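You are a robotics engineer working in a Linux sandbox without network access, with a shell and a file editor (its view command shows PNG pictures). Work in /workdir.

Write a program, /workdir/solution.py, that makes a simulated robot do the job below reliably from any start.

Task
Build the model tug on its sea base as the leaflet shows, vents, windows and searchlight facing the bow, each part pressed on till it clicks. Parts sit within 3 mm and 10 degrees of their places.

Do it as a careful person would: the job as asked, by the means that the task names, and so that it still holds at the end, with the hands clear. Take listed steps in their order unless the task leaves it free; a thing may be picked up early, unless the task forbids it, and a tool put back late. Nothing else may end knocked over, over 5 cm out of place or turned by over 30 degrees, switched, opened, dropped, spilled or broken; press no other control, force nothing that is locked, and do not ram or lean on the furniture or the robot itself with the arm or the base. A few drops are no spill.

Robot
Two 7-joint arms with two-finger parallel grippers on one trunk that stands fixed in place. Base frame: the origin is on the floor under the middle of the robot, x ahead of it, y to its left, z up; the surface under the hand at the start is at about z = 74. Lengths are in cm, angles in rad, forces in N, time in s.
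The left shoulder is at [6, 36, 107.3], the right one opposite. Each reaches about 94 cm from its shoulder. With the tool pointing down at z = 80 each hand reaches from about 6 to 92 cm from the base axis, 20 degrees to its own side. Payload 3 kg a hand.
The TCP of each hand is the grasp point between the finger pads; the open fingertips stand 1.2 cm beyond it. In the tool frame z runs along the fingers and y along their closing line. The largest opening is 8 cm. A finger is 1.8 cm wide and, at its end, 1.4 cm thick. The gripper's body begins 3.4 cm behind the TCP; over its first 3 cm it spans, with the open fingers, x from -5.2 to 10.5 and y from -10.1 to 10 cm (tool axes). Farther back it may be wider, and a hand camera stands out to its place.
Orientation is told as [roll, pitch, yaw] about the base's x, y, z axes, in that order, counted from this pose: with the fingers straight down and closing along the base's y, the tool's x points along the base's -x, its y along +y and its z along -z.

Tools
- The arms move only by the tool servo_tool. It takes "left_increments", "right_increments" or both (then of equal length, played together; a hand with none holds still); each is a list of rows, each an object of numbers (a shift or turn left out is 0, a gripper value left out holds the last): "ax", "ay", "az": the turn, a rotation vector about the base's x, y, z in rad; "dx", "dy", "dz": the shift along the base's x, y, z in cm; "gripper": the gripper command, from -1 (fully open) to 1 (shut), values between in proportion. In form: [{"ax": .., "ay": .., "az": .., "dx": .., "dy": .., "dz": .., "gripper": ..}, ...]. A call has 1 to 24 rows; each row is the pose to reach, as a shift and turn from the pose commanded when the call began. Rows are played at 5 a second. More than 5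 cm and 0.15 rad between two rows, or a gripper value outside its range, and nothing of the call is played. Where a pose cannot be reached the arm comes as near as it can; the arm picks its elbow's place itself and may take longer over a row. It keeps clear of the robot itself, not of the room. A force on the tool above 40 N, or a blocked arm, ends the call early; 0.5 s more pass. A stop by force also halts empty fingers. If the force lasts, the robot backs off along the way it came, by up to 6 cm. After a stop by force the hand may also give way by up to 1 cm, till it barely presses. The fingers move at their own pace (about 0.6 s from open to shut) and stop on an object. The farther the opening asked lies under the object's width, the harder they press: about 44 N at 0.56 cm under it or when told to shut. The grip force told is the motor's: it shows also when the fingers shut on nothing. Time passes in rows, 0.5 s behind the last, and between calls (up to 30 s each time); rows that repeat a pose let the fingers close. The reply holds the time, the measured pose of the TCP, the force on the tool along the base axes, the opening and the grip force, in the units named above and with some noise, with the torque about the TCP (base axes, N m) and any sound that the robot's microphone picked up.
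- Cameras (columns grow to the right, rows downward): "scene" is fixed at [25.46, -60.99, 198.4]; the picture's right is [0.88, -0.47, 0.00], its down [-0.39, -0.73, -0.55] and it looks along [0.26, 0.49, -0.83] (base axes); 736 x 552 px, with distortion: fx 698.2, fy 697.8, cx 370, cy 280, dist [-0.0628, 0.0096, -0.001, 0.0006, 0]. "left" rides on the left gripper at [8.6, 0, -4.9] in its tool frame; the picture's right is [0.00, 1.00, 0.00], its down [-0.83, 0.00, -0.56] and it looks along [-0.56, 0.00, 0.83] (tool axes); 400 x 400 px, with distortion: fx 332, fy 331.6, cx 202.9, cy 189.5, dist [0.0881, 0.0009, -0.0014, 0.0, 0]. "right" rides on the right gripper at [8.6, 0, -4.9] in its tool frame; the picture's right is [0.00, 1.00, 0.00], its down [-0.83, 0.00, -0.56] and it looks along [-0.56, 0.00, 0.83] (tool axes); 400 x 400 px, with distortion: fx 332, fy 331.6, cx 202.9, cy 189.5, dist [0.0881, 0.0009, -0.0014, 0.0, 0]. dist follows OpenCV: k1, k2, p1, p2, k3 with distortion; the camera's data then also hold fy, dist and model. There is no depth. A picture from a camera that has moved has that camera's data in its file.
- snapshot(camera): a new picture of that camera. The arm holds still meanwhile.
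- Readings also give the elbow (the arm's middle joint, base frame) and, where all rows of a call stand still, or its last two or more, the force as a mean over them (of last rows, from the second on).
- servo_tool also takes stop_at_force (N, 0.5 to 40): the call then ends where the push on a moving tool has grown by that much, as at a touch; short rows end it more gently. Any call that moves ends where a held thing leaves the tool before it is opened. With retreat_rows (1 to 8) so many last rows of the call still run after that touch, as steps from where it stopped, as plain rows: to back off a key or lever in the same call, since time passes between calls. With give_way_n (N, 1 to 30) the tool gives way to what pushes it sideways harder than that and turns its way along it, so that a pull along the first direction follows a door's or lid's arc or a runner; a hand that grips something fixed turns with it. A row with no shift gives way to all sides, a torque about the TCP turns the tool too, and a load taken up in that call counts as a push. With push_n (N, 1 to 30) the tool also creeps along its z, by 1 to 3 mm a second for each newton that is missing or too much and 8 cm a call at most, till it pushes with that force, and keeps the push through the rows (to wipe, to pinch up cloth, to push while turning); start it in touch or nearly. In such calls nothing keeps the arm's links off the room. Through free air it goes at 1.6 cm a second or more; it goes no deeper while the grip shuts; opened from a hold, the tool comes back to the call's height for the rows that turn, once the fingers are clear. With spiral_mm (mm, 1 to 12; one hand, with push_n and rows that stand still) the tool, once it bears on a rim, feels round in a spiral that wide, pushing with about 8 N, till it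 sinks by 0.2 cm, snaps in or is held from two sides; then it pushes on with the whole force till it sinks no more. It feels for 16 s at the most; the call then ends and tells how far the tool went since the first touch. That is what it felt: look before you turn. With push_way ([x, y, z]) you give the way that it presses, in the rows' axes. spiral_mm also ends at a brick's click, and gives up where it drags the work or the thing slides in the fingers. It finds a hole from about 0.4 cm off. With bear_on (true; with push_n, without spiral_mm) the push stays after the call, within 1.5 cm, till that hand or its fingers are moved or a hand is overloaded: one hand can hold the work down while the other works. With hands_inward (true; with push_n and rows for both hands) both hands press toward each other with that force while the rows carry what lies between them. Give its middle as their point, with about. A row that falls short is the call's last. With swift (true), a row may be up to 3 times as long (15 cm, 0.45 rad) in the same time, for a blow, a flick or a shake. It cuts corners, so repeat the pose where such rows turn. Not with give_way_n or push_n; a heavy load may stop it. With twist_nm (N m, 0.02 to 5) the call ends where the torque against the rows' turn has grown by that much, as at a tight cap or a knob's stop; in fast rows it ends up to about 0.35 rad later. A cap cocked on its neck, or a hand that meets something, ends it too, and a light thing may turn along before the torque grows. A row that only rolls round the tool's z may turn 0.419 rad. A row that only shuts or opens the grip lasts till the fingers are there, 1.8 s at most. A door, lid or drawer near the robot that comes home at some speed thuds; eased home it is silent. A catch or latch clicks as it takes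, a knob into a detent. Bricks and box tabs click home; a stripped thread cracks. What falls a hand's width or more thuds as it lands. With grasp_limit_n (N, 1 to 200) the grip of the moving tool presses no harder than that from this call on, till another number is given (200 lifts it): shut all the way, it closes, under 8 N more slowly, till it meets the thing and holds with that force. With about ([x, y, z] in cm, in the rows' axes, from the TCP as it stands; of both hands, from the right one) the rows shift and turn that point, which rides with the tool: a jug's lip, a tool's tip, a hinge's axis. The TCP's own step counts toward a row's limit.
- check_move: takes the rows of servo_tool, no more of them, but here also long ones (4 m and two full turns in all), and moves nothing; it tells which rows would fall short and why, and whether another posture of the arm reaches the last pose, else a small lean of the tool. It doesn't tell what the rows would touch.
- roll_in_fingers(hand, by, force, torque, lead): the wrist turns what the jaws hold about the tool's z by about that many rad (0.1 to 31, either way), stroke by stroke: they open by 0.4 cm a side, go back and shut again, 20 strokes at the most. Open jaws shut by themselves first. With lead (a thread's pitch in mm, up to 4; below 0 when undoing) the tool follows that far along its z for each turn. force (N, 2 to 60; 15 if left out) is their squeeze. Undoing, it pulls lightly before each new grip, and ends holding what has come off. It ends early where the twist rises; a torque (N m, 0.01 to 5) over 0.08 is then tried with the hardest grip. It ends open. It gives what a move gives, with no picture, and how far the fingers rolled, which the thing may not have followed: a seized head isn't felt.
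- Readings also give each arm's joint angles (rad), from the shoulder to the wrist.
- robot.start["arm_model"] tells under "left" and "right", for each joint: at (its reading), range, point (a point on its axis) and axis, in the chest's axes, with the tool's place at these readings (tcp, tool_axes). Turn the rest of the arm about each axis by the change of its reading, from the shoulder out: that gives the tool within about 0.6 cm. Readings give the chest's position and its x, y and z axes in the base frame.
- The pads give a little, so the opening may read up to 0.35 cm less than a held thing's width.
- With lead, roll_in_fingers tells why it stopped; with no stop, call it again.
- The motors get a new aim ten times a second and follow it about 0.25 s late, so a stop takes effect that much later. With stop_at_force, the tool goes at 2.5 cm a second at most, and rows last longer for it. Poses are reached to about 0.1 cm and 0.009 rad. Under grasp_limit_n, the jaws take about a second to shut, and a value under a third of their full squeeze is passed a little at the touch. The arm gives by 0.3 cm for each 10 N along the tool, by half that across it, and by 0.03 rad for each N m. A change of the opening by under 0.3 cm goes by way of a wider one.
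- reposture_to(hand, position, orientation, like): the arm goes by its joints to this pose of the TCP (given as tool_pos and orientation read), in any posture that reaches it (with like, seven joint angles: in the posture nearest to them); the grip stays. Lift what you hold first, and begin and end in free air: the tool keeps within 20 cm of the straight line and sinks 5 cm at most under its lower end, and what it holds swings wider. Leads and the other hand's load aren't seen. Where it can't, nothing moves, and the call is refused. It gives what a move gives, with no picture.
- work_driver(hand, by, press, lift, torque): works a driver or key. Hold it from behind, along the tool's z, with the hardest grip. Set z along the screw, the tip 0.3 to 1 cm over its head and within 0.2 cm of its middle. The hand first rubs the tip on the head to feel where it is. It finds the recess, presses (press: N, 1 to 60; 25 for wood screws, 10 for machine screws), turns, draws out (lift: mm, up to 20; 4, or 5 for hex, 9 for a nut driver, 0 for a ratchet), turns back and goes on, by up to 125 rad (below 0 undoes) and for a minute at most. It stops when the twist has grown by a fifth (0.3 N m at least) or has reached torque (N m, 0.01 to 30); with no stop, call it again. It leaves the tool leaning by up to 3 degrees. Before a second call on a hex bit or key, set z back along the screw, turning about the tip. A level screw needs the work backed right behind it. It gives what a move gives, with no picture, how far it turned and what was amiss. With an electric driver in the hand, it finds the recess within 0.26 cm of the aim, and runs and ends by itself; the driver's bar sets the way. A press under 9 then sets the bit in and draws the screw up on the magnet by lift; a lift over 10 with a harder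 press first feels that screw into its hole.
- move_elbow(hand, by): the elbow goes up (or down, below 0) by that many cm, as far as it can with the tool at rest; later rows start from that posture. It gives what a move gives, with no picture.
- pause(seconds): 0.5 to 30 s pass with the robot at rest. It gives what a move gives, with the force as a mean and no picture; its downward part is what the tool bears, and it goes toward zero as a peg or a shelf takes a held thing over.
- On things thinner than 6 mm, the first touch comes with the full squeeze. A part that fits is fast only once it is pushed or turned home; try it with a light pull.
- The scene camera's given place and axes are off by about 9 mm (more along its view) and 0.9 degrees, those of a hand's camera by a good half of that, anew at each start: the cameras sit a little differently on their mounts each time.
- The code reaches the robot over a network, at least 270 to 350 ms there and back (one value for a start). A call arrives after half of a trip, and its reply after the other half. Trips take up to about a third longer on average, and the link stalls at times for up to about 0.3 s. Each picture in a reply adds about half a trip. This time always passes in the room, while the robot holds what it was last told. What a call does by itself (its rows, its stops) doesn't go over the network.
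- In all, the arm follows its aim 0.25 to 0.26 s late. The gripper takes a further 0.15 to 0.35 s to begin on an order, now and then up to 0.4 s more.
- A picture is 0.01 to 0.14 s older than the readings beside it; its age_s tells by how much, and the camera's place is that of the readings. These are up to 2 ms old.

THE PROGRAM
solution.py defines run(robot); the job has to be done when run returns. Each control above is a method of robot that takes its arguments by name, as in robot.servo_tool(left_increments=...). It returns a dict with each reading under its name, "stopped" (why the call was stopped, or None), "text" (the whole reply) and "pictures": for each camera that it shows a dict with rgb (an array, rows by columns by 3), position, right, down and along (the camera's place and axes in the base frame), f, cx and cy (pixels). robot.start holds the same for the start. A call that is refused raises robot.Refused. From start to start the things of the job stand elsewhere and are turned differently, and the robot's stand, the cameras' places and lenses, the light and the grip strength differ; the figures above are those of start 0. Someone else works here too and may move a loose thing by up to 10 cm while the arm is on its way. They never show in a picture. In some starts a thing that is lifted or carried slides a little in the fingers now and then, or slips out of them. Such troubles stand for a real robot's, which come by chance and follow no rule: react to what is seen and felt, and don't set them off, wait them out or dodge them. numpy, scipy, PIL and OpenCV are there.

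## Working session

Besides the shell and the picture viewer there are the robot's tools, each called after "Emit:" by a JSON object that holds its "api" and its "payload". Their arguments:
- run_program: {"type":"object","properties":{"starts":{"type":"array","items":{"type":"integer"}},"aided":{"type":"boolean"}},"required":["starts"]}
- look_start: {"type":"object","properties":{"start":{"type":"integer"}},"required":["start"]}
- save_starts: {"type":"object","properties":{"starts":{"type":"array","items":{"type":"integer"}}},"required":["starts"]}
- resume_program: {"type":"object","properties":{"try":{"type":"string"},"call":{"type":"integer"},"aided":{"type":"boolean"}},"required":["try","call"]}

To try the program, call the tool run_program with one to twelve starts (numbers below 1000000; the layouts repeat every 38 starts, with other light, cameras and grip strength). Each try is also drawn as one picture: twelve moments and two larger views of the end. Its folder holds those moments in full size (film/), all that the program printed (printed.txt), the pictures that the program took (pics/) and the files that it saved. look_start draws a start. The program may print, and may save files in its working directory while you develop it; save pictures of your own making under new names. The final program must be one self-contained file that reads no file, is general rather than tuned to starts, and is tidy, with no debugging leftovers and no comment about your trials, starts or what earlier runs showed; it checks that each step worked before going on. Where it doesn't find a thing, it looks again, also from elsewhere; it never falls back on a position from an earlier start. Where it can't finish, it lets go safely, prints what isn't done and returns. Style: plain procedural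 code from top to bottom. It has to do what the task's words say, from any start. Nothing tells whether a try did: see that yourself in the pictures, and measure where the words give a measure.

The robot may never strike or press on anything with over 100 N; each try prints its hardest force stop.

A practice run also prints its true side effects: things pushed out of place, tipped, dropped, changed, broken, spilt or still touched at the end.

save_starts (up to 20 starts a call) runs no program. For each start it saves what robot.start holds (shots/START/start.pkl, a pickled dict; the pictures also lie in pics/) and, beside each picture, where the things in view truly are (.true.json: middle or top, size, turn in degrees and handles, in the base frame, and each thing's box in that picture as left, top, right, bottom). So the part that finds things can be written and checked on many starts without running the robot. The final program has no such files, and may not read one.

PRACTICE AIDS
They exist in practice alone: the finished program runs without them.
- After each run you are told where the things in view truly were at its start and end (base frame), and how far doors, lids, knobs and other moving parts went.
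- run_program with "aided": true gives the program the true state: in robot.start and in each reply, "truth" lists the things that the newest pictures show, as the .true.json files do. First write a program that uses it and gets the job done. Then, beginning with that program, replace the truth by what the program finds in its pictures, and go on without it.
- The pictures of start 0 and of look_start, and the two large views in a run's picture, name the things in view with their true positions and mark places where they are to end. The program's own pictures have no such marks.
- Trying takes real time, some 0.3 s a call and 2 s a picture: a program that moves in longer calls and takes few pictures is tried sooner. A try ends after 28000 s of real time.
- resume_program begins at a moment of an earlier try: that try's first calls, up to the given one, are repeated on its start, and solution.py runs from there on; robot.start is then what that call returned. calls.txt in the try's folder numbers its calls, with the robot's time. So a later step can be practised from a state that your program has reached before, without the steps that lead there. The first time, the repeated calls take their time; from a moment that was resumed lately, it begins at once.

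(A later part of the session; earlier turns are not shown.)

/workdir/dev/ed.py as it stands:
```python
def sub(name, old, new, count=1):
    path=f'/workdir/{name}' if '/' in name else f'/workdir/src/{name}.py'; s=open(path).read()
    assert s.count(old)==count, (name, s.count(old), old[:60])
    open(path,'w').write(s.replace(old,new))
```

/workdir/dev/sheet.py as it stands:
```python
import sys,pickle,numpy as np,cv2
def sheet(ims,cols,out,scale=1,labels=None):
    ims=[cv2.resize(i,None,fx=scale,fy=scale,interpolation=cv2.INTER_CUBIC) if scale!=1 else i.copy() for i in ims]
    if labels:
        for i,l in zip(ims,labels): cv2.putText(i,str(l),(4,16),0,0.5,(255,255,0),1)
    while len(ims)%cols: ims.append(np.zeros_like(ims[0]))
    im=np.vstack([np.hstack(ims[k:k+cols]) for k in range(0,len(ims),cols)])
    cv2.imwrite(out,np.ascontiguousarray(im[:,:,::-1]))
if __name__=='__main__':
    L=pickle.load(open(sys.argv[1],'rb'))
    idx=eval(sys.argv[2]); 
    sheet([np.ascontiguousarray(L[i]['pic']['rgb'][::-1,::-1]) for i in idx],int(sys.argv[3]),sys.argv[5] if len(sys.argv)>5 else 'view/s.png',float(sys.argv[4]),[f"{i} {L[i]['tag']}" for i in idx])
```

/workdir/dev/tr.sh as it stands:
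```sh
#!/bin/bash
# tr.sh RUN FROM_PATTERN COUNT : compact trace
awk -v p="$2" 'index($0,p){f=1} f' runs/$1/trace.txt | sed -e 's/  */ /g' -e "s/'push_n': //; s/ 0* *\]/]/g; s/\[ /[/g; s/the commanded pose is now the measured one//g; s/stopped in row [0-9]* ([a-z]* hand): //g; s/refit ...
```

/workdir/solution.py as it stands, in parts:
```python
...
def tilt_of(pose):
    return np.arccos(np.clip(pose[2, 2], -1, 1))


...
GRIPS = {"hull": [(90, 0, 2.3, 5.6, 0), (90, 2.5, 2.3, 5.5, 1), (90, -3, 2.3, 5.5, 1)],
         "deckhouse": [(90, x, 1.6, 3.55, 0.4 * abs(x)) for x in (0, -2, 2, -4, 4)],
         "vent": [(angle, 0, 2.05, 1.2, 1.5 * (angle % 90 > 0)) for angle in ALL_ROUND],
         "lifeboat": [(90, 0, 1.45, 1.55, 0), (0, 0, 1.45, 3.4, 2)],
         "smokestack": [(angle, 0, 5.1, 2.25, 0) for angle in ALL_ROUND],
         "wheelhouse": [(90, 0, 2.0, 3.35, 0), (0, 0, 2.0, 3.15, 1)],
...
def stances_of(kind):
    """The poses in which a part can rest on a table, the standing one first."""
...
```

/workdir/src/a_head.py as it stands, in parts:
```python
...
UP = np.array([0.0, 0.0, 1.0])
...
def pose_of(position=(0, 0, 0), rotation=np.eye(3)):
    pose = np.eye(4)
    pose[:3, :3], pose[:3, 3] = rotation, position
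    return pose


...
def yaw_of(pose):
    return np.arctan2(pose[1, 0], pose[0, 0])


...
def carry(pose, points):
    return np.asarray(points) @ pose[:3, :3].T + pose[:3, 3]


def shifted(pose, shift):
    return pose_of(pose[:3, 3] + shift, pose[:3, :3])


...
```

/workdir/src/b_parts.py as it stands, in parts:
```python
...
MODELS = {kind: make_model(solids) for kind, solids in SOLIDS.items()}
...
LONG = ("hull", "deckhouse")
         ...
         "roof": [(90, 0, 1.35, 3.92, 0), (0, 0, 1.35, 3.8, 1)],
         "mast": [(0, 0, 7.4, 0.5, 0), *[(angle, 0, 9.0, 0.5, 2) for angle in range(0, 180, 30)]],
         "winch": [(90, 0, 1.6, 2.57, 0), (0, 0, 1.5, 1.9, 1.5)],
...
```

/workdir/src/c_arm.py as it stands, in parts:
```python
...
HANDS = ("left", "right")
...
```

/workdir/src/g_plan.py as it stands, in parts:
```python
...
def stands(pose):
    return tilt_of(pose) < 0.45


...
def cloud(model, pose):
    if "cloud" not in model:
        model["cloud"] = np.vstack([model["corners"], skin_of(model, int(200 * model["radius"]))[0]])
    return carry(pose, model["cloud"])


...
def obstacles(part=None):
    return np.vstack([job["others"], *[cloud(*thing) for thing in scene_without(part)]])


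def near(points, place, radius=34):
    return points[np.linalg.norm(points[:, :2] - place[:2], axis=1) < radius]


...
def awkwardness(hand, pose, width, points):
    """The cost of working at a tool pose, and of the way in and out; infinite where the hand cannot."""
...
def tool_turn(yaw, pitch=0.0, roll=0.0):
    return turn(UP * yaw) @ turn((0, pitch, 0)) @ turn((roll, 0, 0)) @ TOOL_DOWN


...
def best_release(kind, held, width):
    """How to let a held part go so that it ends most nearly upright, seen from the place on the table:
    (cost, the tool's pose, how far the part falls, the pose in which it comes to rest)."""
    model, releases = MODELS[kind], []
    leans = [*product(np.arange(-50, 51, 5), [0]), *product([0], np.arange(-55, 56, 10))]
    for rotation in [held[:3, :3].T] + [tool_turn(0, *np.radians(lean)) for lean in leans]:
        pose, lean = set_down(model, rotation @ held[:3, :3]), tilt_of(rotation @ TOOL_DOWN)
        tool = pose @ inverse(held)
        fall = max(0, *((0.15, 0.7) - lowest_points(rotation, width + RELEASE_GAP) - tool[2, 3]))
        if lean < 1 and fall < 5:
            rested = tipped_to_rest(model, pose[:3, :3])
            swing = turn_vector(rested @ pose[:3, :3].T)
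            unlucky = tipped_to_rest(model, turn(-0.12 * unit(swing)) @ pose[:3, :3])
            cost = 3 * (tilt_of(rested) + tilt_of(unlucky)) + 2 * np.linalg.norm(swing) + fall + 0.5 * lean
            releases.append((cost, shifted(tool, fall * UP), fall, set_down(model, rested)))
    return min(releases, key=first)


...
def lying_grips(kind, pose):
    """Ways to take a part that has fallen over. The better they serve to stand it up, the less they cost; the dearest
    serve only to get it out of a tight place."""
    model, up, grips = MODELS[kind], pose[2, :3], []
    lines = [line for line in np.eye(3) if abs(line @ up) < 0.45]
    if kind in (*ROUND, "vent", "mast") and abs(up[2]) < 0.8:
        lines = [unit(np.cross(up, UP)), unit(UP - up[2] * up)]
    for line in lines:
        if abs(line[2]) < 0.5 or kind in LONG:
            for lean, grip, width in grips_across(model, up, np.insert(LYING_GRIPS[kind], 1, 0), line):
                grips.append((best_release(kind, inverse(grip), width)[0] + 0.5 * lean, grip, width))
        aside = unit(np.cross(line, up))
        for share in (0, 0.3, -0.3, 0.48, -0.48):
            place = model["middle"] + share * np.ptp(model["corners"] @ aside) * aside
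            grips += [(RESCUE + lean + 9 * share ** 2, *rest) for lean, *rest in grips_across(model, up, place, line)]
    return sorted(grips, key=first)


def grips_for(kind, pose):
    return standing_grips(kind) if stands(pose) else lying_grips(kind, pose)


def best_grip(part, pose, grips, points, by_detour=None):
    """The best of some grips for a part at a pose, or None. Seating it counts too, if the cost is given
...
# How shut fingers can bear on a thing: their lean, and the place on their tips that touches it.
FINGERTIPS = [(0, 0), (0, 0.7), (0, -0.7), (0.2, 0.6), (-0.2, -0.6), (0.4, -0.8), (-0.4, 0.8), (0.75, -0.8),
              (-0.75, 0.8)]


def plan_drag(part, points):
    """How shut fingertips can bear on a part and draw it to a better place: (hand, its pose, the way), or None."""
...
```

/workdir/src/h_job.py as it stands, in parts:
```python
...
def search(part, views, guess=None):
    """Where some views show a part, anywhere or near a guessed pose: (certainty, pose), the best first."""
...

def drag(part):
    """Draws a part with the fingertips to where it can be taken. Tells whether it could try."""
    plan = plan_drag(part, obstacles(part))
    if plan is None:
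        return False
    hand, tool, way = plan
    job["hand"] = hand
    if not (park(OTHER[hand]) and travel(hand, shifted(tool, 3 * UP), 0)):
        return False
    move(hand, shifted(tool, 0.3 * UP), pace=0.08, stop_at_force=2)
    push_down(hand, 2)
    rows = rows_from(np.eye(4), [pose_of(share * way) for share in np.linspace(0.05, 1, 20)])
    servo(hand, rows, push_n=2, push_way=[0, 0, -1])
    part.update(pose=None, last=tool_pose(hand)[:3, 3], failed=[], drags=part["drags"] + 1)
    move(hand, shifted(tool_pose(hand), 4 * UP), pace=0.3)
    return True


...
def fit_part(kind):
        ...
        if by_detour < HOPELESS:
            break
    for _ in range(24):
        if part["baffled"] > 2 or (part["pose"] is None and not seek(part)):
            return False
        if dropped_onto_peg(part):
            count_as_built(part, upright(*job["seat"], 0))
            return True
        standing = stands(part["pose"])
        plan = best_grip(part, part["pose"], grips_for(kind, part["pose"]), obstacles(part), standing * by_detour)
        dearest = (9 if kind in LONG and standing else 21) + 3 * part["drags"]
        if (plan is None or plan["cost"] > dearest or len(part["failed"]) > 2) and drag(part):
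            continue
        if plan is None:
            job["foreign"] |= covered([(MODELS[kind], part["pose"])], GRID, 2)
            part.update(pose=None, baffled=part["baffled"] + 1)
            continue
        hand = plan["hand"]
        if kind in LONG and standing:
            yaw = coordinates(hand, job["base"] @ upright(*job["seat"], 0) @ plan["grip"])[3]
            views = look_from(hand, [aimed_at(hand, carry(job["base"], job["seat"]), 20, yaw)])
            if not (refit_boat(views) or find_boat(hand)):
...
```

```bash
cd /workdir && dev/tr.sh 039_start24 "== buoy" 50 190; ls runs/039_start24 runs/039_start24/film runs/039_start23; tail -30 runs/039_start24/printed.txt
```

```text
524 1415 fit_part =========== buoy
524 1415 grasp [75.43 19.87 74.] y-159.6 t0.0 left cost 6.4 w2.30 [75.43 19.87 75.4] y-55 l[-0. -0.]
529 1437 recheck True #86 share 0.99 cert 0.66 [75.45 19.9 74.] y-159.6 t0.0 | err [0.05 -0. -0.02] y6.4 tilt 0
533 1444 held #87 share 0.72 w2.2 [-0.12 0.08 1.38] | err [0.18 -0.02 -0.02] y6.7 tilt 0
534 1447 plan_showing [65.88 6.28 93.51] y0 l[-72. 0.] / [66.01 -0.4 92.56] y90 l[56. -0.]
540 1464 socket_yaw #88 -6.9
542 1472 put_down buoy
542 1472 best_release cost 0.0 lean 0 fall 0.0 lands 0
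542 1472 plan_rest [50.8 18.8 74.] y60.0 t0.0
547 1495 held #89 share [0.66, 0.67, 0.07] w2.2 [-0.13 0.08 1.39] | err [-0.13 -0.02 0.01] y-0.3 tilt 0
550 1504 push_down 2 z75.40 [50.86 18.87] F[-0.3, 0.0, 3.1] open 1
552 1508 grasp [50.8 18.8 74.] y60.0 t0.0 right cost 2.9 w2.30 [50.8 18.8 75.65] y-15 l[-6. -21.]
558 1532 recheck True #90 share 1.0 cert 0.65 [51.06 19.12 74.] y60.0 t0.0 | err [0.16 -0.08 -0.01] y-0.0 tilt 0
562 1540 held #91 share 0.83 w2.18 [0.62 0. 1.45] | err [0.26 -0.02 0.01] y-0.0 tilt 0
563 1543 press_on to [68.51 1.18 77.98] y118 l[19. 10.]
568 1560 held #92 share [0.78, 0.76, 0.15] w2.18 [0.61 0. 1.43] | err [-0.03 0.16 -0.02] y-0.1 tilt 0
568 1560 boat True #[92] share 0.7 [58.5 3.38 74.] y11.9 t0.0 | err [0.1 0.04 0.05] y-1.1 tilt 0
571 1568 push_down 3 z78.67 [68.39 0.99] F[2.0, 0.8, 4.1] open 1
575 1578 push_down 3 z78.67 [68.47 1.] F[-0.1, 0.5, 3.2] open 1
579 1587 > servo r {3} [68.24, 1.34, 78.01] F [0.3, 0.9, 1.6] w 2.18 ['heard: snap']
579 1587 push_down 3 z78.01 [68.24 1.34] F[0.3, 0.9, 1.6] open 0
579 1587 press_on True
581 1591 fit_part True
587 1606 push_down 3 z81.59 [68.29 1.38] F[0.3, -0.2, 2.9] open 1
588 1608 touch buoy 0.13 open 1
592 1620 > servo r {'stop_at_force': 2} [63.47, 5.74, 83.89] F [0.1, 0.0, 0.2] w 4.96 the force on the tool changed by as much as was asked; the commanded pose now lies on the row's line, as
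592 1620 move short right [63.49 5.66 83.39] y12 l[2. -11.] at [63.47 5.74 83.89] y12 l[2. -11.] q [0.41 0.74 0.25 1.68 -0.43 0.6 0.71]
594 1626 push_down 3 z83.77 [63.46 5.67] F[0.5, -0.5, 2.7] open 1
596 1630 touch wheelhouse 0 open 1
602 1644 push_down 6 z82.87 [52.41 3.41] F[0.5, -0.6, 6.0] open 1
603 1646 touch deckhouse 0.07 open 1
609 1661 push_down 10 z80.64 [46.46 2.03] F[0.9, 1.2, 9.7] open 1
610 1663 touch hull 0.04 open 1
616 1680 push_down 4.5 z81.60 [68.3 1.4] F[0.3, 0.8, 4.7] open 1
617 1682 touch buoy 0.14 open 1
621 1694 > servo r {'stop_at_force': 2} [63.49, 5.72, 83.89] F [0.1, -0.3, 0.3] w 5.02 the force on the tool changed by as much as was asked; the commanded pose now lies on the row's line, a
621 1694 move short right [63.49 5.66 83.39] y12 l[2. -11.] at [63.49 5.72 83.89] y12 l[2. -11.] q [0.5 0.72 0.15 1.68 -0.33 0.59 0.66]
623 1700 push_down 4.5 z83.76 [63.57 5.73] F[1.4, 1.8, 4.0] open 1
625 1703 touch wheelhouse 0 open 1
631 1719 push_down 9.0 z82.86 [52.56 3.46] F[1.5, 1.3, 9.2] open 1
632 1721 touch deckhouse 0.06 open 1
638 1735 push_down 15.0 z80.66 [46.48 2.11] F[0.6, 1.1, 14.1] open 1
639 1737 touch hull 0.06 open 1
644 1749 push_down 3 z82.75 [48.63 2.55] F[0.6, -1.5, 2.6] open 1
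645 1751 touch winch 0.1 open 1
650 1764 push_down 3 z90.38 [67.28 6.15] F[0.7, 0.4, 4.3] open 1
651 1766 touch mast 0.08 open 1
657 1784 push_down 2 z86.49 [63.19 5.57] F[0.4, -0.4, 2.9] open 1
658 1786 touch roof 0.17 open 1
663 1798 push_down 3 z88.70 [59.2 4.72] F[1.4, 0.3, 3.0] open 1
runs/039_start23:
calls.txt
film.png
printed.txt
solution.py
trace.txt

runs/039_start24:
calls.txt
film.png
printed.txt
solution.py
trace.txt
Not done: a joint has not clicked.
heard 11 snap 2 popls: cannot access 'runs/039_start24/film': No such file or directory
```

```bash
cd /workdir && for d in runs/039_start* runs/038_start*; do echo "## $d"; awk '/=========== /{k=$NF} /heard:.*pop/{print k, "|", prev; print k, "POP", $0; want=1} /touch ->/{ if(want && $NF==0){print "   fixed by", $0; want=0} } {prev=$0}' $d/trace.txt | sed -e 's/  */ /g' | cut -c1-170; done
```

```text
## runs/039_start20
## runs/039_start21
roof | 286 757 move -> short right [65.88 3.62 86.08] y90 l[-1. -0.] at [65.81 3.64 86.37] y90 l[-1. -0.] q [ 0.38 0.78 0.26 1.47 -0.24 0.93 -0.85]
roof POP 295 780 > servo r {'stop_at_force': 3} [66.05, 3.66, 86.16] F [0.6, 0.7, 0.0] w 3.95 stopped in row 15 (right hand): the force on the tool changed by as much as 
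 fixed by 302 795 touch -> roof 0.17 open 0
## runs/039_start22
## runs/039_start23
## runs/039_start24
mast | 377 1051 press_on -> True
mast POP 378 1052 > servo r {} [67.05, 6.57, 86.63] F [-0.5, 0.9, -0.9] w 1.64 ['heard: pop']
buoy | 693 1877 push_down -> 4.5 z82.74 [48.65 2.52] F[0.8, 0.7, 4.1] open 1
buoy POP 694 1879 > servo r {} [48.63, 2.39, 84.94] F [0.3, -0.3, -0.3] w 0.0 ['heard: pop']
## runs/039_start25
wheelhouse | 255 696 press_on -> True
wheelhouse POP 256 698 > servo l {} [68.79, -1.85, 83.49] F [0.4, 0.1, 0.1] w 4.54 ['heard: pop']
 fixed by 270 735 touch -> deckhouse 0.08 open 0
roof | 307 829 fit_part -> True
roof POP 311 838 > servo r {'push_n': 2} [68.83, -1.8, 86.49] F [0.2, -0.1, 2.5] w 1.84 ['heard: snap, pop']
 fixed by 320 861 touch -> wheelhouse 0 open 0
## runs/039_start26
## runs/039_start27
wheelhouse | 206 550 press_on -> True
wheelhouse POP 207 552 > servo l {} [58.96, 0.58, 83.63] F [0.2, 0.3, 0.3] w 4.57 ['heard: pop']
 fixed by 221 590 touch -> deckhouse 0.08 open 0
## runs/039_start39
deckhouse | 112 288 press_on -> True
deckhouse POP 113 290 > servo l {} [50.33, -11.41, 80.75] F [-0.5, 0.4, -0.2] w 4.74 ['heard: pop']
 fixed by 127 324 touch -> hull 0.01 open 0
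wheelhouse | 234 606 press_on -> True
wheelhouse POP 235 607 > servo r {} [50.34, -16.36, 83.55] F [-0.3, 0.0, -0.4] w 4.53 ['heard: pop']
 fixed by 250 649 touch -> deckhouse 0.07 open 0
roof | 288 741 fit_part -> True
roof POP 292 751 > servo r {'push_n': 2} [50.28, -16.38, 86.5] F [-0.3, -0.4, 2.7] w 1.85 ['heard: snap, pop']
 fixed by 301 773 touch -> wheelhouse 0 open 0
## runs/039_start42
## runs/039_start44
roof | 308 874 fit_part -> True
roof POP 314 892 > servo l {'push_n': 2} [44.55, 5.57, 86.51] F [-0.5, 0.6, 0.1] w 1.77 ['heard: snap, pop']
 fixed by 323 913 touch -> wheelhouse 0 open 0
## runs/039_start47
## runs/038_start0
wheelhouse | 592 1845 refit_boat -> True #[175] share 0.64 [59.2 6.72 74. ] y-13.1 t0.0 | err [-0.02 -0.12 0.05] y-0.1 tilt 0
wheelhouse POP 595 1854 > servo l {'push_n': 3} [64.35, 6.82, 83.78] F [0.5, -0.1, 2.5] w 3.31 ['heard: snap, pop']
 fixed by 611 1893 touch -> deckhouse 0.07 open 0
## runs/038_start11
## runs/038_start12
lifeboat | 240 661 press_on -> True
lifeboat POP 241 663 > servo r {} [43.92, 5.01, 82.96] F [-0.8, 0.4, 1.6] w 2.64 ['heard: pop']
 fixed by 263 718 touch -> hull 0.04 open 0
## runs/038_start16
buoy | 656 1962 recheck -> True #172 share 0.26 cert 0.48 [61.38 21.64 77.63] y-24.1 t90.1 | err [0.02 0.02 0.02] y-0.1 tilt 90
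buoy POP 660 1972 > servo l {} [60.46, 20.08, 81.18] F [-2.9, 1.7, 0.0] w 3.75 ['heard: pop']
## runs/038_start17
## runs/038_start18
## runs/038_start2
deckhouse | 145 418 push_down -> 6 z81.64 [63.43 -2.1 ] F[1.6, -1.0, 4.4] open -1
deckhouse POP 146 424 > servo l {'push_n': 10, 'spiral_mm': 3} [63.31, -2.07, 81.66] F [0.6, 0.9, 0.3] w 3.53 stopped in row 6 (left hand): it sank and bears again, or is
 fixed by 161 460 touch -> hull 0.04 open 0
## runs/038_start3
mast | 282 743 press_on to [ 68.64 -18.04 86.72] y3 l[ 0. -0.]
mast POP 285 752 > servo r {} [68.82, -18.04, 89.79] F [-2.5, -1.0, 17.9] w 0.43 ['heard: snap, pop']
## runs/038_start5
## runs/038_start7
## runs/038_start8
```

```bash
cd /workdir && dev/tr.sh 039_start25 "== roof" 24 190; sed -n 316,321p runs/039_start25/calls.txt | cut -c1-400; grep -h -B3 "touch -> wheelhouse 0 " runs/03[0-9]_*/trace.txt | grep "snap" | sed -e 's/  */ /g' | cut -c1-150 | head -20
```

```text
270 735 fit_part =========== roof
270 735 grasp [63.49 35.77 74.] y105.2 t0.0 left cost 4.0 w3.92 [63.49 35.77 75.4] y-75 l[-0. -0.]
274 742 recheck True #68 share 0.72 cert 0.73 [63.45 35.7 74.] y105.3 t0.0 | err [0.05 -0.1 0.02] y0.3 tilt 0
278 751 held #69 share 0.51 w3.95 [-0.05 -0.03 1.43] | err [0.06 -0.15 -0.1] y0.1 tilt 0
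279 754 put_down roof
279 754 best_release cost 0.0 lean 0 fall 0.0 lands 0
279 754 plan_rest [48.4 6.8 74.] y0.0 t0.0
283 764 held #70 share [0.61, 0.4, 0.4] w3.95 [-0.05 -0.03 1.38] | err [-0.03 -0.06 0.04] y0.0 tilt 0
286 773 push_down 2 z75.44 [48.39 6.68] F[-0.6, 0.6, 2.9] open 0
288 777 grasp [48.36 6.8 74.] y-0.0 t0.0 right cost 0.4 w3.92 [48.36 6.8 75.4] y180 l[0. 0.]
294 798 recheck True #71 share 0.53 cert 0.61 [48.25 6.67 74.] y-0.3 t0.0 | err [-0.25 -0.03 0.02] y-0.3 tilt 0
298 806 held #72 share 0.75 w3.92 [0.01 -0.08 1.29] | err [-0.28 -0. -0.08] y-0.6 tilt 0
299 809 press_on to [68.72 -1.98 85.49] y91 l[0. -0.]
303 818 held #73 share [0.48, 0.6, 0.55] w3.95 [-0.03 -0.09 1.72] | err [-0.05 0.26 -0.1] y-0.4 tilt 2
303 818 boat True #[73] share 0.65 [67.52 3.16 74.] y-89.3 t0.0 | err [-0.12 0.07 0.05] y-0.3 tilt 0
305 826 press_on True
307 829 fit_part True
311 838 > servo r {2} [68.83, -1.8, 86.49] F [0.2, -0.1, 2.5] w 1.84 ['heard: snap, pop']
311 838 push_down 2 z86.49 [68.83 -1.8] F[0.2, -0.1, 2.5] open 1
312 840 touch roof 0.17 open 1
318 857 > servo r {3} [68.78, -1.79, 83.31] F [-1.2, -1.1, 3.7] w 3.35 ['heard: snap']
318 857 push_down 3 z83.31 [68.78 -1.79] F[-1.2, -1.1, 3.7] open 0
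320 861 touch wheelhouse 0 open 0
320 861 fit_part =========== mast
316 849.6 s servo_tool
317 853.4 s servo_tool
318 856.7 s servo_tool
319 858.5 s servo_tool
320 860.7 s servo_tool
321 863.4 s servo_tool
253 667 > servo r {'grasp_limit_n': 15} [68.39, -14.02, 83.32] F [-3.2, 0.6, 0.4] w 3.41 ['heard: snap, pop']
275 738 > servo l {'grasp_limit_n': 15} [44.58, 5.67, 83.4] F [0.2, 1.3, 0.3] w 3.39 ['heard: snap']
541 1722 > servo r {'grasp_limit_n': 15} [63.95, 2.65, 83.23] F [-0.1, -0.6, -0.4] w 3.4 ['heard: snap']
594 1838 > servo r {'grasp_limit_n': 15} [63.37, -6.94, 83.35] F [-0.2, 0.2, 0.1] w 3.38 ['heard: snap']
318 857 > servo r {'push_n': 3} [68.78, -1.79, 83.31] F [-1.2, -1.1, 3.7] w 3.35 ['heard: snap']
299 769 > servo r {'push_n': 3} [50.33, -16.43, 83.24] F [-0.4, 0.0, 3.9] w 3.38 ['heard: snap']
320 907 > servo l {'grasp_limit_n': 15} [44.6, 5.58, 83.45] F [0.6, -0.6, -0.5] w 3.36 ['heard: snap']
```

```bash
cd /workdir && for d in runs/0[23][0-9]_start*; do [ -f $d/trace.txt ] && awk -v d=$d '/=========== /{k=$NF} /heard:.*snap/{s=1} /touch -> /{ kind=$5; c[kind" "(k=="mast"||k=="winch"||k=="buoy"?"late":"early")" "s]++; s=0} /fit_part -> /{s=0} END{for(x in c) print x, c[x]}' $d/trace.txt; done | awk '{c[$1" "$2" snap="$3]+=$4} END{for(x in c) print x, c[x]}' | sort
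```

```text
buoy late snap=0 8
deckhouse early snap=0 17
deckhouse early snap=1 11
deckhouse late snap=0 10
hull early snap=0 8
hull early snap=1 9
hull late snap=0 9
hull late snap=1 1
lifeboat early snap=0 10
lifeboat late snap=0 10
mast late snap=0 10
roof early snap=0 6
roof early snap=1 44
roof late snap=0 10
smokestack early snap=0 9
smokestack early snap=1 2
smokestack late snap=0 10
vent early snap=0 19
vent early snap=1 2
vent late snap=0 18
wheelhouse early snap=0 10
wheelhouse early snap=1 11
wheelhouse late snap=0 6
winch late snap=0 9
winch late snap=1 6
```

View /workdir/runs/039_start24/film.png

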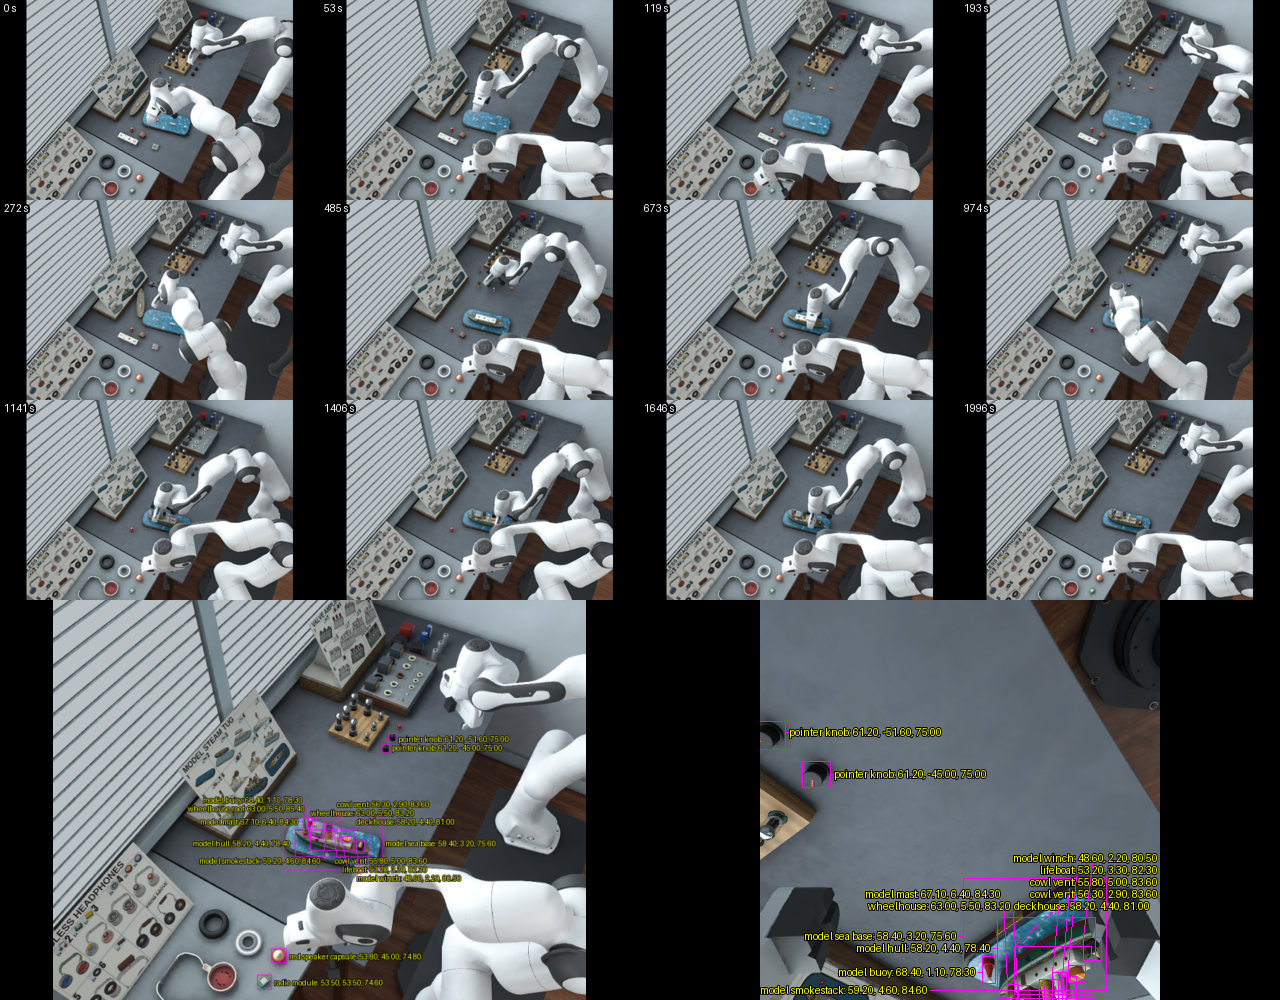

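```bash
cd /workdir && cat > dev/pops.py <<'E'
import re,glob,collections,sys
st=collections.defaultdict(lambda: collections.Counter())
rows=[]
for f in sorted(glob.glob('runs/0[2-9][0-9]_start*/trace.txt')):
    run=f[5:8]; L=open(f).read().split('\n'); k=None
    for i,l in enumerate(L):
        if '===========' in l: k=l.split()[-1]
        if 'press_on -> True' in l:
            pop='pop' in L[i+1]
            st[run][k[:4]+'R']+=1; st[run][k[:4]+'Rp']+=pop
            if k=='wheelhouse': rows.append((f[5:16],pop,re.sub(' +',' ',L[i-1])[8:], re.sub(' +',' ',L[i+1])[18:70] if pop else ''))
        if 'touch -> roof' in l and k=='roof' and 'snap' in L[i-2]:
            st[run]['roofT']+=1; st[run]['roofTp']+='pop' in L[i-2]
for r,c in st.items(): print(r,' '.join(f"{k}:{c[k+'p']}/{c[k]}" for k in c if not k.endswith('p') and (c[k+'p'] or k in('wheeR','roofT'))))
for r in rows[-45:]: print(*r)
E
python3 dev/pops.py; diff src_038/h_job.py src_039/h_job.py | grep -n "push_down\|let_go\|back_off\|grasp_limit" 
```

```text
020 wheeR:0/2
029 ventR:3/14 lifeR:1/7 wheeR:1/7 roofT:2/7
035 smokR:2/9 wheeR:0/9 roofR:1/9 roofT:1/9
037 wheeR:1/6 roofT:1/6
038 lifeR:1/11 wheeR:0/10 roofT:0/11
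039 deckR:1/12 wheeR:3/11 roofT:3/11 mastR:1/11
020_start0/ False push_down -> 3 z83.61 [64.35 6.74] F[-0.1, -0.4, 1.0] open -1 
020_start1/ False push_down -> 3 z83.55 [ 50.35 -16.56] F[0.0, -0.3, 2.6] open -1 
029_start1/ False push_down -> 3 z83.67 [ 50.39 -16.65] F[0.3, -2.6, 3.1] open -1 
029_start11 True push_down -> 3 z83.68 [63.32 -2.23] F[-2.0, 0.2, 3.6] open -1 {} [63.31, -2.22, 83.57] F [-0.3, 0.4, 0.9] w 4.55 [
029_start16 False push_down -> 3 z83.61 [63.96 2.48] F[-0.8, 0.3, 2.6] open -1 
029_start2/ False push_down -> 3 z83.71 [63.39 -6.98] F[-1.7, 0.0, 2.2] open -1 
029_start5/ False push_down -> 3 z83.68 [60.27 5.13] F[-0.6, 2.0, 3.1] open -1 
029_start6/ False push_down -> 3 z83.70 [44.67 5.54] F[0.1, -0.3, 3.0] open -1 
029_start7/ False push_down -> 3 z83.63 [44.73 -0.93] F[-1.2, 0.7, 2.6] open -1 
035_start0/ False push_down -> 3 z83.65 [64.53 6.77] F[-1.0, -0.2, 1.9] open -1 
035_start10 False push_down -> 3 z83.64 [63.61 -1.95] F[-1.2, 1.1, 2.6] open -1 
035_start12 False push_down -> 4.5 z83.83 [53.89 3.95] F[-0.9, 1.3, 4.5] open 0 
035_start13 False push_down -> 3 z83.46 [50.2 2.72] F[1.1, 0.6, 2.8] open -1 
035_start14 False push_down -> 3 z83.64 [62.99 15.07] F[0.6, 1.7, 2.1] open -1 
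035_start3/ False push_down -> 4.5 z83.82 [ 68.19 -13.96] F[-0.7, -0.4, 4.7] open 0 
035_start4/ False push_down -> 3 z83.59 [57.38 -5.18] F[0.2, -1.4, 2.6] open -1 
035_start6/ False push_down -> 3 z83.55 [44.55 5.69] F[-1.6, 3.1, 0.5] open -1 
035_start9/ False push_down -> 3 z83.72 [62.86 4.35] F[-0.8, -0.6, 3.3] open -1 
037_start1/ False  push_down -> 3 z83.60 [ 50.51 -16.6 ] F[-0.9, -1.5, 3.0] open -1 
037_start11 False  push_down -> 3 z83.72 [63.37 -2.21] F[-3.2, 0.5, 2.9] open -1 
037_start15 False  push_down -> 3 z83.46 [62.91 7.42] F[-0.1, -1.2, 2.7] open -1 
037_start16 False  push_down -> 3 z83.58 [63.96 2.54] F[-0.8, -0.8, 1.9] open -1 
037_start19 True  push_down -> 3 z83.63 [52.06 5.39] F[-2.4, 0.2, 1.6] open -1  {} [52.12, 5.33, 83.64] F [-0.6, 0.1, -0.3] w 4.54 
037_start2/ False  push_down -> 3 z83.76 [63.37 -7.07] F[1.9, 1.4, 0.8] open -1 
038_start0/ False  push_down -> 3 z83.78 [64.35 6.82] F[0.5, -0.1, 2.5] open 0 
038_start11 False  push_down -> 3 z83.65 [63.34 -2.44] F[0.0, -0.7, 3.3] open -1 
038_start12 False push_down -> 4.5 z83.84 [53.92 4. ] F[-0.1, 0.3, 3.4] open 0 
038_start16 False  push_down -> 3 z83.51 [63.95 2.43] F[-0.8, -0.7, 2.3] open -1 
038_start17 False  push_down -> 3 z83.61 [56.72 10.96] F[-1.2, 0.8, 1.9] open -1 
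038_start18 False  push_down -> 3 z83.67 [51.49 17.72] F[-0.2, 0.2, 0.0] open -1 
038_start2/ False  push_down -> 3 z83.74 [63.33 -7.09] F[-0.6, 0.0, 2.2] open -1 
038_start3/ False push_down -> 3 z83.88 [ 68.21 -14. ] F[1.4, 1.3, 1.8] open -1 
038_start5/ False  push_down -> 3 z83.68 [60.14 5.09] F[1.0, 1.3, 1.5] open -1 
038_start8/ False  push_down -> 3 z83.67 [68.75 0.67] F[-1.8, -1.7, 3.9] open -1 
039_start20 False push_down -> 3 z83.75 [53.81 -2.63] F[-0.3, 0.3, 2.6] open -1 
039_start21 False push_down -> 3 z83.49 [66.02 3.56] F[-1.7, -0.7, 0.9] open -1 
039_start22 False push_down -> 3 z83.73 [ 62.22 -12.18] F[0.1, 0.4, 2.6] open -1 
039_start24 False push_down -> 3 z83.73 [63.06 5.52] F[0.0, 0.2, 2.9] open -1 
039_start25 True push_down -> 3 z83.62 [68.81 -1.83] F[0.7, 2.0, 3.2] open -1 {} [68.79, -1.85, 83.49] F [0.4, 0.1, 0.1] w 4.54 ['
039_start26 False push_down -> 3 z83.65 [51.42 -7.31] F[0.5, 0.9, 1.9] open -1 
039_start27 True push_down -> 3 z83.62 [58.91 0.55] F[-1.0, -1.2, -1.2] open -1 {} [58.96, 0.58, 83.63] F [0.2, 0.3, 0.3] w 4.57 ['h
039_start39 True push_down -> 3 z83.66 [ 50.29 -16.41] F[0.0, -1.2, 1.0] open -1 {} [50.34, -16.36, 83.55] F [-0.3, 0.0, -0.4] w 4.53
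039_start42 False push_down -> 3 z83.69 [57.49 -5.36] F[0.1, -0.9, 2.8] open -1 
039_start44 False push_down -> 3 z83.67 [44.58 5.55] F[-0.4, 1.0, -0.2] open -1 
039_start47 False push_down -> 3 z83.62 [62.88 4.16] F[-0.5, -1.6, 1.1] open -1 
```

```bash
cd /workdir && cat > dev/stances.py <<'E'
import re,glob,collections
seq=collections.defaultdict(list)
for f in sorted(glob.glob('runs/0[2-9][0-9]_start*/trace.txt')):
    L=open(f).read().split('\n'); k=None; cur=[]
    for l in L+['=========== end']:
        if '===========' in l:
            if any(c in('slip','DEV') for c in cur): seq[k].append((f[5:16].strip('/').replace('_start',':'),cur))
            k=l.split()[-1]; cur=[]
        m=re.search(r'seek -> .* t([0-9.]+)',l)
        if m: cur.append(str(round(float(m.group(1)))))
        elif 'seek -> None' in l: cur.append('none')
        elif 'DEV SLIP' in l: cur.append('DEV')
        elif '> servo' in l and 'held thing left' in l: cur.append('slip')
        elif re.search(r' put_down [a-z]',l): cur.append('P')
        elif 'plan_drag -> ' in l and 'None' not in l: cur.append('D')
        elif 'fit_part -> ' in l: cur.append('ok' if 'True' in l else 'FAIL')
for k,v in seq.items():
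    print('##',k)
    print(' | '.join(f"{n} {' '.join(c[:16])}" for n,c in v if n[:3]>='035' or k in('hull','deckhouse')))
E
python3 dev/stances.py
```

```text
## deckhouse
035:14 slip 0 ok | 037:15 DEV ok | 037:16 P DEV 0 ok | 037:17 DEV none FAIL | 037:18 DEV none FAIL | 037:19 DEV 0 ok | 037:2 DEV 0 0 ok | 037:5 DEV 0 ok | 037:8 DEV none FAIL | 038:18 DEV 0 slip 0 ok | 038:2 DEV ok | 039:23 slip 90 D 90 P 90 P 90 P 90 P 90 P 90 P 177
## buoy
035:3 slip none FAIL | 037:1 DEV 106 P 0 ok | 037:16 P slip none FAIL | 037:2 DEV none FAIL | 038:12 P DEV 0 ok | 038:16 DEV 90 P 106 P slip | 038:17 DEV | 038:2 DEV 106 P 106 P 0 ok | 039:44 slip 90 P 106 P 0 ok
## vent
037:1 DEV 90 D 90 P 90 P 0 ok | 037:15 P DEV 91 D 90 D 90 D 90 P 90 P 0 ok | 037:16 DEV 91 P 90 P 91 P 91 P 0 ok | 037:2 DEV none FAIL | 037:5 DEV 90 D 90 D 91 D 90 D 91 P 91 P 0 ok | 037:5 DEV 90 D 90 D 90 D 90 D 91 D 90 D 90 D 90 | 038:11 P DEV ok | 038:12 DEV 0 ok | 038:16 DEV 90 P 0 ok | 038:17 DEV 91 D 91 P 91 P 0 ok | 038:17 DEV 90 P 0 ok | 038:7 0 P DEV 90 P 91 P 0 ok | 038:8 DEV 90 P 91 P 0 ok
## winch
037:1 DEV 0 ok | 037:19 DEV 0 ok
## lifeboat
037:11 DEV 85 P 0 ok | 037:15 DEV 0 ok | 037:19 DEV 0 ok | 038:11 DEV ok | 038:18 slip 85 P slip 180 P 85 P 0 ok | 038:3 DEV 0 ok
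## smokestack
037:11 DEV none FAIL | 037:15 DEV 91 P 0 ok | 037:19 DEV 91 P 0 slip 91 P 0 slip 91 D 91 D 91 P 0 | 037:2 DEV 0 ok | 038:0 DEV 91 P 91 P 0 ok | 038:11 DEV none FAIL | 038:16 DEV ok | 038:17 DEV 91 P 0 ok | 038:18 DEV 91 P 0 ok | 038:2 DEV 91 P 91 P slip 91 P 0 ok | 038:8 slip 91 slip 91 P slip 91 P 91 P 0 ok
## wheelhouse
037:15 DEV 73 P 0 ok | 038:0 DEV 0 90 P 90 P 0 ok | 038:5 DEV 0 ok | 038:7 DEV 0 ok | 039:24 slip 0 ok
## roof
037:15 P DEV ok | 038:12 DEV 0 ok | 038:16 DEV 0 P slip 0 ok | 038:7 DEV 0 ok | 038:8 DEV 144 P 90 P 0 ok
## mast
037:16 DEV 0 ok | 038:17 DEV 108 P 93 P 0 ok | 038:18 DEV 107 D 105 D | 038:3 DEV P none FAIL
## hull
037:18 P DEV 0 P slip 0 D 0 slip 0 P ok | 037:8 slip 0 D 0 D 0 ok | 038:12 DEV 11 ok | 038:16 D 0 slip 0 0 ok | 038:17 DEV 0 ok | 038:5 slip 0 0 0 0 D 0 ok | 039:24 slip 0 ok | 039:44 slip 0 0 ok
```

```bash
cd /workdir && dev/tr.sh 039_start23 "== deckh" 400 150 | grep "seek \[\|best_rel\|grasp \[\|=====\|plan_drag" | sed -n 20,60p | cut -c1-120; cat > /tmp/t.py <<'E'
import sys; sys.path.insert(0,'/workdir')
import subprocess
exec(open('/workdir/solution.py').read().split('# ================================================================ dev')[0])
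for k in GRIPS:
    print(k, [(np.round(s[2,:3],2).tolist(), round(np.degrees(tilt_of(s)))) for s in stances_of(k)])
E
OPENBLAS_NUM_THREADS=1 python3 /tmp/t.py
```

```text
296 930 seek [75.2 20.74 75.79] y-175.6 t90.1 | err [0.02 0.11 -0.01] y0.4 tilt 90
296 930 grasp [75.2 20.74 75.79] y-175.6 t90.1 left cost 5.6 w2.20 [75.98 19.7 76.23] y4 l[-1. 12.]
303 957 best_release cost 4.0 lean 45 fall 2.1 lands 0
322 1012 seek [76. 16.62 77.04] y-166.1 t177.2 | err [0.03 0.09 0.01] y-0.1 tilt 177
322 1012 grasp [76. 16.62 77.04] y-166.1 t177.2 left cost 14.2 w3.58 [75.93 16.59 75.96] y14 l[-1. -0.]
329 1038 best_release cost 17.3 lean 55 fall 4.8 lands 134
348 1096 seek [73. 21.51 75.79] y167.4 t90.1 | err [-0.03 0.11 -0.01] y0.4 tilt 90
348 1096 grasp [73. 21.51 75.79] y167.4 t90.1 left cost 5.5 w2.20 [73.44 20.28 76.23] y-13 l[3. 12.]
355 1124 best_release cost 4.1 lean 45 fall 2.1 lands 0
374 1180 seek [75.43 20.65 75.79] y-176.5 t90.1 | err [0.02 0.11 -0.01] y0.5 tilt 90
374 1180 grasp [75.43 20.65 75.79] y-176.5 t90.1 left cost 5.6 w2.20 [76.19 19.59 76.23] y4 l[-1. 12.]
381 1208 best_release cost 4.1 lean 45 fall 2.2 lands 0
400 1262 seek [75.19 21.22 75.79] y-177.2 t90.1 | err [-0.04 0.08 -0.01] y-0.2 tilt 90
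400 1262 grasp [75.19 21.22 75.79] y-177.2 t90.1 left cost 5.6 w2.20 [75.94 20.15 76.23] y3 l[-0. 12.]
407 1289 best_release cost 4.1 lean 45 fall 2.1 lands 0
426 1342 seek [75.72 20.89 75.79] y-174.4 t90.1 | err [-0.03 0.06 -0.01] y-0.4 tilt 90
426 1342 grasp [75.72 20.89 75.79] y-174.4 t90.1 left cost 5.6 w2.20 [76.52 19.86 76.23] y6 l[-1. 12.]
433 1368 best_release cost 4.0 lean 45 fall 2.0 lands 0
452 1420 seek [75.43 17.41 77.04] y-171.6 t177.2 | err [-0.04 0.08 0.] y0.4 tilt 177
452 1420 grasp [75.43 17.41 77.04] y-171.6 t177.2 left cost 14.2 w3.58 [75.36 17.38 75.95] y8 l[-1. -0.]
459 1445 best_release cost 17.3 lean 55 fall 4.7 lands 134
480 1505 seek [77.47 21.01 75.79] y17.2 t90.1 | err [0.02 0.04 -0.01] y0.2 tilt 90
480 1505 grasp [77.47 21.01 75.79] y17.2 t90.1 left cost 5.5 w2.20 [77.13 19.75 76.23] y-163 l[4. -11.]
488 1536 best_release cost 4.1 lean 45 fall 2.1 lands 0
507 1588 seek [75.19 15.5 77.14] y176.6 t177.0 | err [-0.03 0.07 0.1] y-179.4 tilt 177
507 1588 grasp [75.19 15.5 77.14] y176.6 t177.0 left cost 14.2 w3.58 [75.27 15.47 76.05] y-3 l[-1. 0.]
514 1614 best_release cost 17.3 lean 55 fall 4.8 lands 134
533 1668 seek [75.2 19.28 77.04] y1.5 t177.1 | err [-0.03 0.06 0.] y0.5 tilt 177
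533 1668 grasp [75.2 19.28 77.04] y1.5 t177.1 left cost 14.2 w3.58 [75.27 19.27 75.95] y-179 l[-1. -0.]
541 1702 best_release cost 17.2 lean 55 fall 4.7 lands 134
561 1756 seek [77.36 17.52 77.04] y3.7 t177.1 | err [0.04 0.01 0.] y-0.3 tilt 177
561 1756 grasp [77.36 17.52 77.04] y3.7 t177.1 left cost 14.2 w3.58 [77.44 17.51 75.95] y4 l[-1. -0.]
568 1785 best_release cost 17.3 lean 55 fall 4.8 lands 134
587 1840 seek [75.56 11.94 74.] y4.2 t0.0 | err [-0.04 0.04 0.03] y0.2 tilt 0
590 1856 grasp [75.56 11.94 74.] y4.2 t0.0 left cost 0.3 w3.55 [75.56 11.94 75.6] y4 l[0. 0.]
607 1891 fit_part =========== vent
607 1891 grasp [62.82 -9.88 74.] y14.8 t0.0 right cost 2.5 w1.20 [62.82 -9.88 76.05] y135 l[0. -0.]
643 1978 fit_part =========== vent
643 1978 grasp [56.72 -26.05 74.] y83.5 t0.0 right cost 0.9 w1.20 [56.72 -26.05 76.05] y173 l[1. 11.]
hull [([0.0, 0.0, 1.0], 0), ([0.01, 1.0, 0.07], 86), ([0.01, -0.3, -0.95], 163), ([0.01, 0.3, -0.95], 163), ([0.01, -1.0, 0.07], 86)]
deckhouse [([0.0, 0.0, 1.0], 0), ([0.0, 1.0, -0.0], 90), ([-0.04, -0.39, -0.92], 157), ([-0.0, -1.0, -0.0], 90), ([-0.04, 0.39, -0.92], 157), ([1.0, 0.0, 0.0], 90), ([-1.0, -0.0, -0.0], 90)]
vent [([0.0, 0.0, 1.0], 0), ([0.37, 0.93, -0.01], 91), ([0.81, -0.59, -0.01], 91), ([-1.0, 0.0, -0.0], 90), ([0.81, 0.59, -0.01], 91), ([0.37, -0.93, -0.01], 91), ([1.0, -0.0, -0.01], 90)]
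lifeboat [([0.0, 0.0, 1.0], 0), ([0.07, 0.99, 0.09], 85), ([0.0, -0.0, -1.0], 180)]
smokestack [([0.0, 0.0, 1.0], 0), ([0.31, 0.95, -0.02], 91), ([-0.0, 0.0, -1.0], 180)]
wheelhouse [([0.0, 0.0, 1.0], 0), ([0.0, 1.0, 0.0], 90), ([0.42, 0.0, -0.91], 155), ([0.0, -1.0, 0.0], 90), ([-0.0, 0.34, -0.94], 160), ([0.0, -0.35, -0.94], 160), ([1.0, -0.0, -0.0], 90), ([-1.0, -0.0, 0.0], 90), ([-0.42, -0.0, -0.91], 155)]
roof [([0.0, 0.0, 1.0], 0), ([0.51, -0.0, -0.86], 149), ([0.0, -0.59, -0.81], 144), ([0.0, 0.59, -0.81], 144), ([-1.0, -0.0, -0.0], 90), ([0.0, 1.0, 0.0], 90), ([-0.0, -1.0, 0.0], 90), ([1.0, 0.0, 0.0], 90)]
mast [([0.0, 0.0, 1.0], 0), ([0.0, 0.99, 0.13], 82), ([1.0, -0.0, -0.06], 93)]
winch [([0.0, 0.0, 1.0], 0), ([-0.0, 1.0, 0.0], 90), ([0.99, -0.0, -0.16], 99), ([0.0, 0.0, -1.0], 180)]
buoy [([0.0, 0.0, 1.0], 0), ([0.3, 0.91, -0.28], 106), ([-0.0, -0.0, -1.0], 180)]
```

```bash
cd /workdir && cat build.sh && cat > /tmp/e.py <<'E'
exec(open('/workdir/dev/ed.py').read())
sub('b_parts', '"mast": [(0, 0, 7.4, 0.5, 0)', '"mast": [(0, 0, 7.9, 0.5, 0)')
sub('g_plan', '''    leans = [*product(np.arange(-50, 51, 5), [0]), *product([0], np.arange(-55, 56, 10))]
''', '''    # A part that has a finger under its underside would only tumble off that finger if the hand leant sideways.
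    leans = [*product(range(-50, 51, 5), [0]), *product([0], range(-55, 56, 10) if abs(held[1, 2]) < 0.8 else [])]
''')
sub('g_plan', "if abs(line[2]) < 0.5 or kind in LONG:", "if abs(line[2]) < 0.5:")
sub('g_plan', '''FINGERTIPS = [(0, 0), (0, 0.7), (0, -0.7), (0.2, 0.6), (-0.2, -0.6), (0.4, -0.8), (-0.4, 0.8), (0.75, -0.8),
              (-0.75, 0.8)]

''', '''TIP_EDGES = [(0.4, -0.8), (-0.4, 0.8)]
FINGERTIPS = [(0, 0), (0, 0.7), (0, -0.7), (0.2, 0.6), (-0.2, -0.6), *TIP_EDGES, (0.75, -0.8), (-0.75, 0.8)]


def plan_topple(part, points):
    """How fingertips can draw a long part that lies on its side over onto its underside by its upper edge:
    (hand, its pose, the way), or None."""
    model, pose, best = MODELS[part["kind"]], part["pose"], (4, None)
    way = -3 * model["high"][1] * (pose[:3, 2] * (1, 1, 0) + 0.2 * UP)
    swept = np.vstack([cloud(model, shifted(pose, share * way)) for share in (0.3, 0.7)])
    if part["kind"] in LONG and abs(pose[2, 1]) > 0.9 and cKDTree(points).query(swept)[0].min() > 0.7:
        place = carry(pose, (0, np.sign(pose[2, 1]) * model["high"][1], 0.55))
        for hand, yaw, (pitch, edge) in product(HANDS, (np.pi / 2, -np.pi / 2), TIP_EDGES):
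            tool = pose_of(place, tool_turn(yaw_of(pose) + yaw, pitch)) @ pose_of((-edge, 0, -1.2))
            cost = max(awkwardness(hand, shifted(tool, shift), 0, near(points, place)) for shift in (0.3 * UP, way))
            best = min(best, (cost, (hand, tool, way)), key=first)
    return best[1]

''')
sub('h_job', '''def drag(part):
    """Draws a part with the fingertips to where it can be taken. Tells whether it could try."""
    plan = plan_drag(part, obstacles(part))
    if plan is None:''', '''def drag(part, plan):
    """Draws a part along with the fingertips, if there is a plan for that. Tells whether it could try."""
    if plan is None:''')
sub('h_job', '''        standing = stands(part["pose"])
        plan = best_grip(part, part["pose"], grips_for(kind, part["pose"]), obstacles(part), standing * by_detour)
        dearest = (9 if kind in LONG and standing else 21) + 3 * part["drags"]
        if (plan is None or plan["cost"] > dearest or len(part["failed"]) > 2) and drag(part):
            continue
''', '''        standing, points = stands(part["pose"]), obstacles(part)
        if drag(part, plan_topple(part, points)):
            continue
        plan = best_grip(part, part["pose"], grips_for(kind, part["pose"]), points, standing * by_detour)
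        dearest = (9 if kind in LONG and standing else 21) + 3 * part["drags"]
        if (plan is None or plan["cost"] > dearest or len(part["failed"]) > 2) and drag(part, plan_drag(part, points)):
            continue
''')
E
python3 /tmp/e.py; awk 'length>120' src/*.py; cat dev/off.py | head -50
```

```text
#!/bin/bash
# build.sh [dev [LIMIT [DROPS]]]: joins src/*.py into solution.py; with "dev" the logging tail is added
cd /workdir; cat src/*.py > solution.py
[ "$1" = dev ] && { printf '\n\n_LIMIT = %s\n_DROPS = dict(%s)\n' "${2:-1600}" "$3"; cat dev/tail.py; } >> solution.py
python3 -c "exec(open('solution.py').read())" && wc -l solution.py
import pickle,sys,glob,time,os
import numpy as np
np.set_printoptions(precision=3,suppress=True,linewidth=170)
sys.path.insert(0,'/workdir/dev')
from sheet import sheet
for f in sorted(glob.glob('/workdir/src/*.py')): exec(compile(open(f).read(),f,'exec'))
KIND={'model sea base':'base','model hull':'hull','deckhouse':'deckhouse','wheelhouse':'wheelhouse','wheelhouse roof':'roof','cowl vent':'vent','model smokestack':'smokestack','lifeboat':'lifeboat','model winch':'winch','model mast':'mast','model buoy':'buoy'}
def load(path):
    D=pickle.load(open(path,'rb'))
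    rig.update(start=D['start'],mount=D['mount'],trim=D.get('trim') or {h:np.eye(4) for h in HANDS},reading=dict(D['start']),heard=[],table={},pose={})
    T={}
    for v in D['log']:
        for t in v.get('truth') or []:
            if t['name'] in KIND and not any(k==KIND[t['name']] and np.hypot(*(p[:2,3]-t['centre'][:2]))<1 for k,p in T.values()):
                T[len(T)]=(KIND[t['name']],upright(*t['centre'][:2],74,np.radians(t['yaw'])))
    return D['log'],list(T.values())
def flip(im): return np.ascontiguousarray(im[::-1,::-1])
def overlay(v,scene,w=None,at=None,sc=2,others=()):
    im=cv2.resize(np.clip(v['rgb']*1.2,0,255).astype(np.uint8),None,fx=sc,fy=sc,interpolation=cv2.INTER_CUBIC)
    for m,p in scene:
        px=visible_edges(m,p,v,others,2)[1]
        for u in ((px+0.5)*sc-0.5).round().astype(int): im[u[1],u[0]]=(0,255,0)
    if w:
        c=(project(v,at)*sc).clip(w*sc,(400-w)*sc).astype(int); im=im[c[1]-w*sc:c[1]+w*sc,c[0]-w*sc:c[0]+w*sc]
    return flip(im)

def restore(path,n):
    """Sets job/rig to the state at view n of a log."""
    D=pickle.load(open(path,'rb')); st=D['log'][n]['state']
    job.update(base=st['base'],leaflet=st['leaflet'],loose=[dict(p,views=[],failed=p.get('failed',[])) for p in st['loose']],others=D['others'],bare=D['bare'],foreign=D.get('foreign'),tightest=4,hand=D['log'][n]['hand'],seat=STEPS[0][2])
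    set_built(st.get('parts',[]))

_LOGS={}
def case(c):
    """Restores a collected search: (part, views, others)."""
    if c['path'] not in _LOGS: _LOGS.clear(); _LOGS[c['path']]=load(c['path'])[0]; [read_table(v) for v in _LOGS[c['path']][:12]]
    log=_LOGS[c['path']]; restore(c['path'],c['ns'][0])
    part=[p for p in job['loose'] if p['kind']==c['kind'] and p['pose'] is None][0]; part.setdefault("pressed",False); job["seat"]=steps_left()[0][2]
    return part,[read_table(log[n]) for n in c['ns']],scene_without(part)
def P(kind,c,p): return f"{c:.2f}{carry(p,MODELS[kind]['middle']).round(1)}t{np.degrees(tilt_of(p)):.0f}".replace('  ',' ').replace('[ ','[')
```

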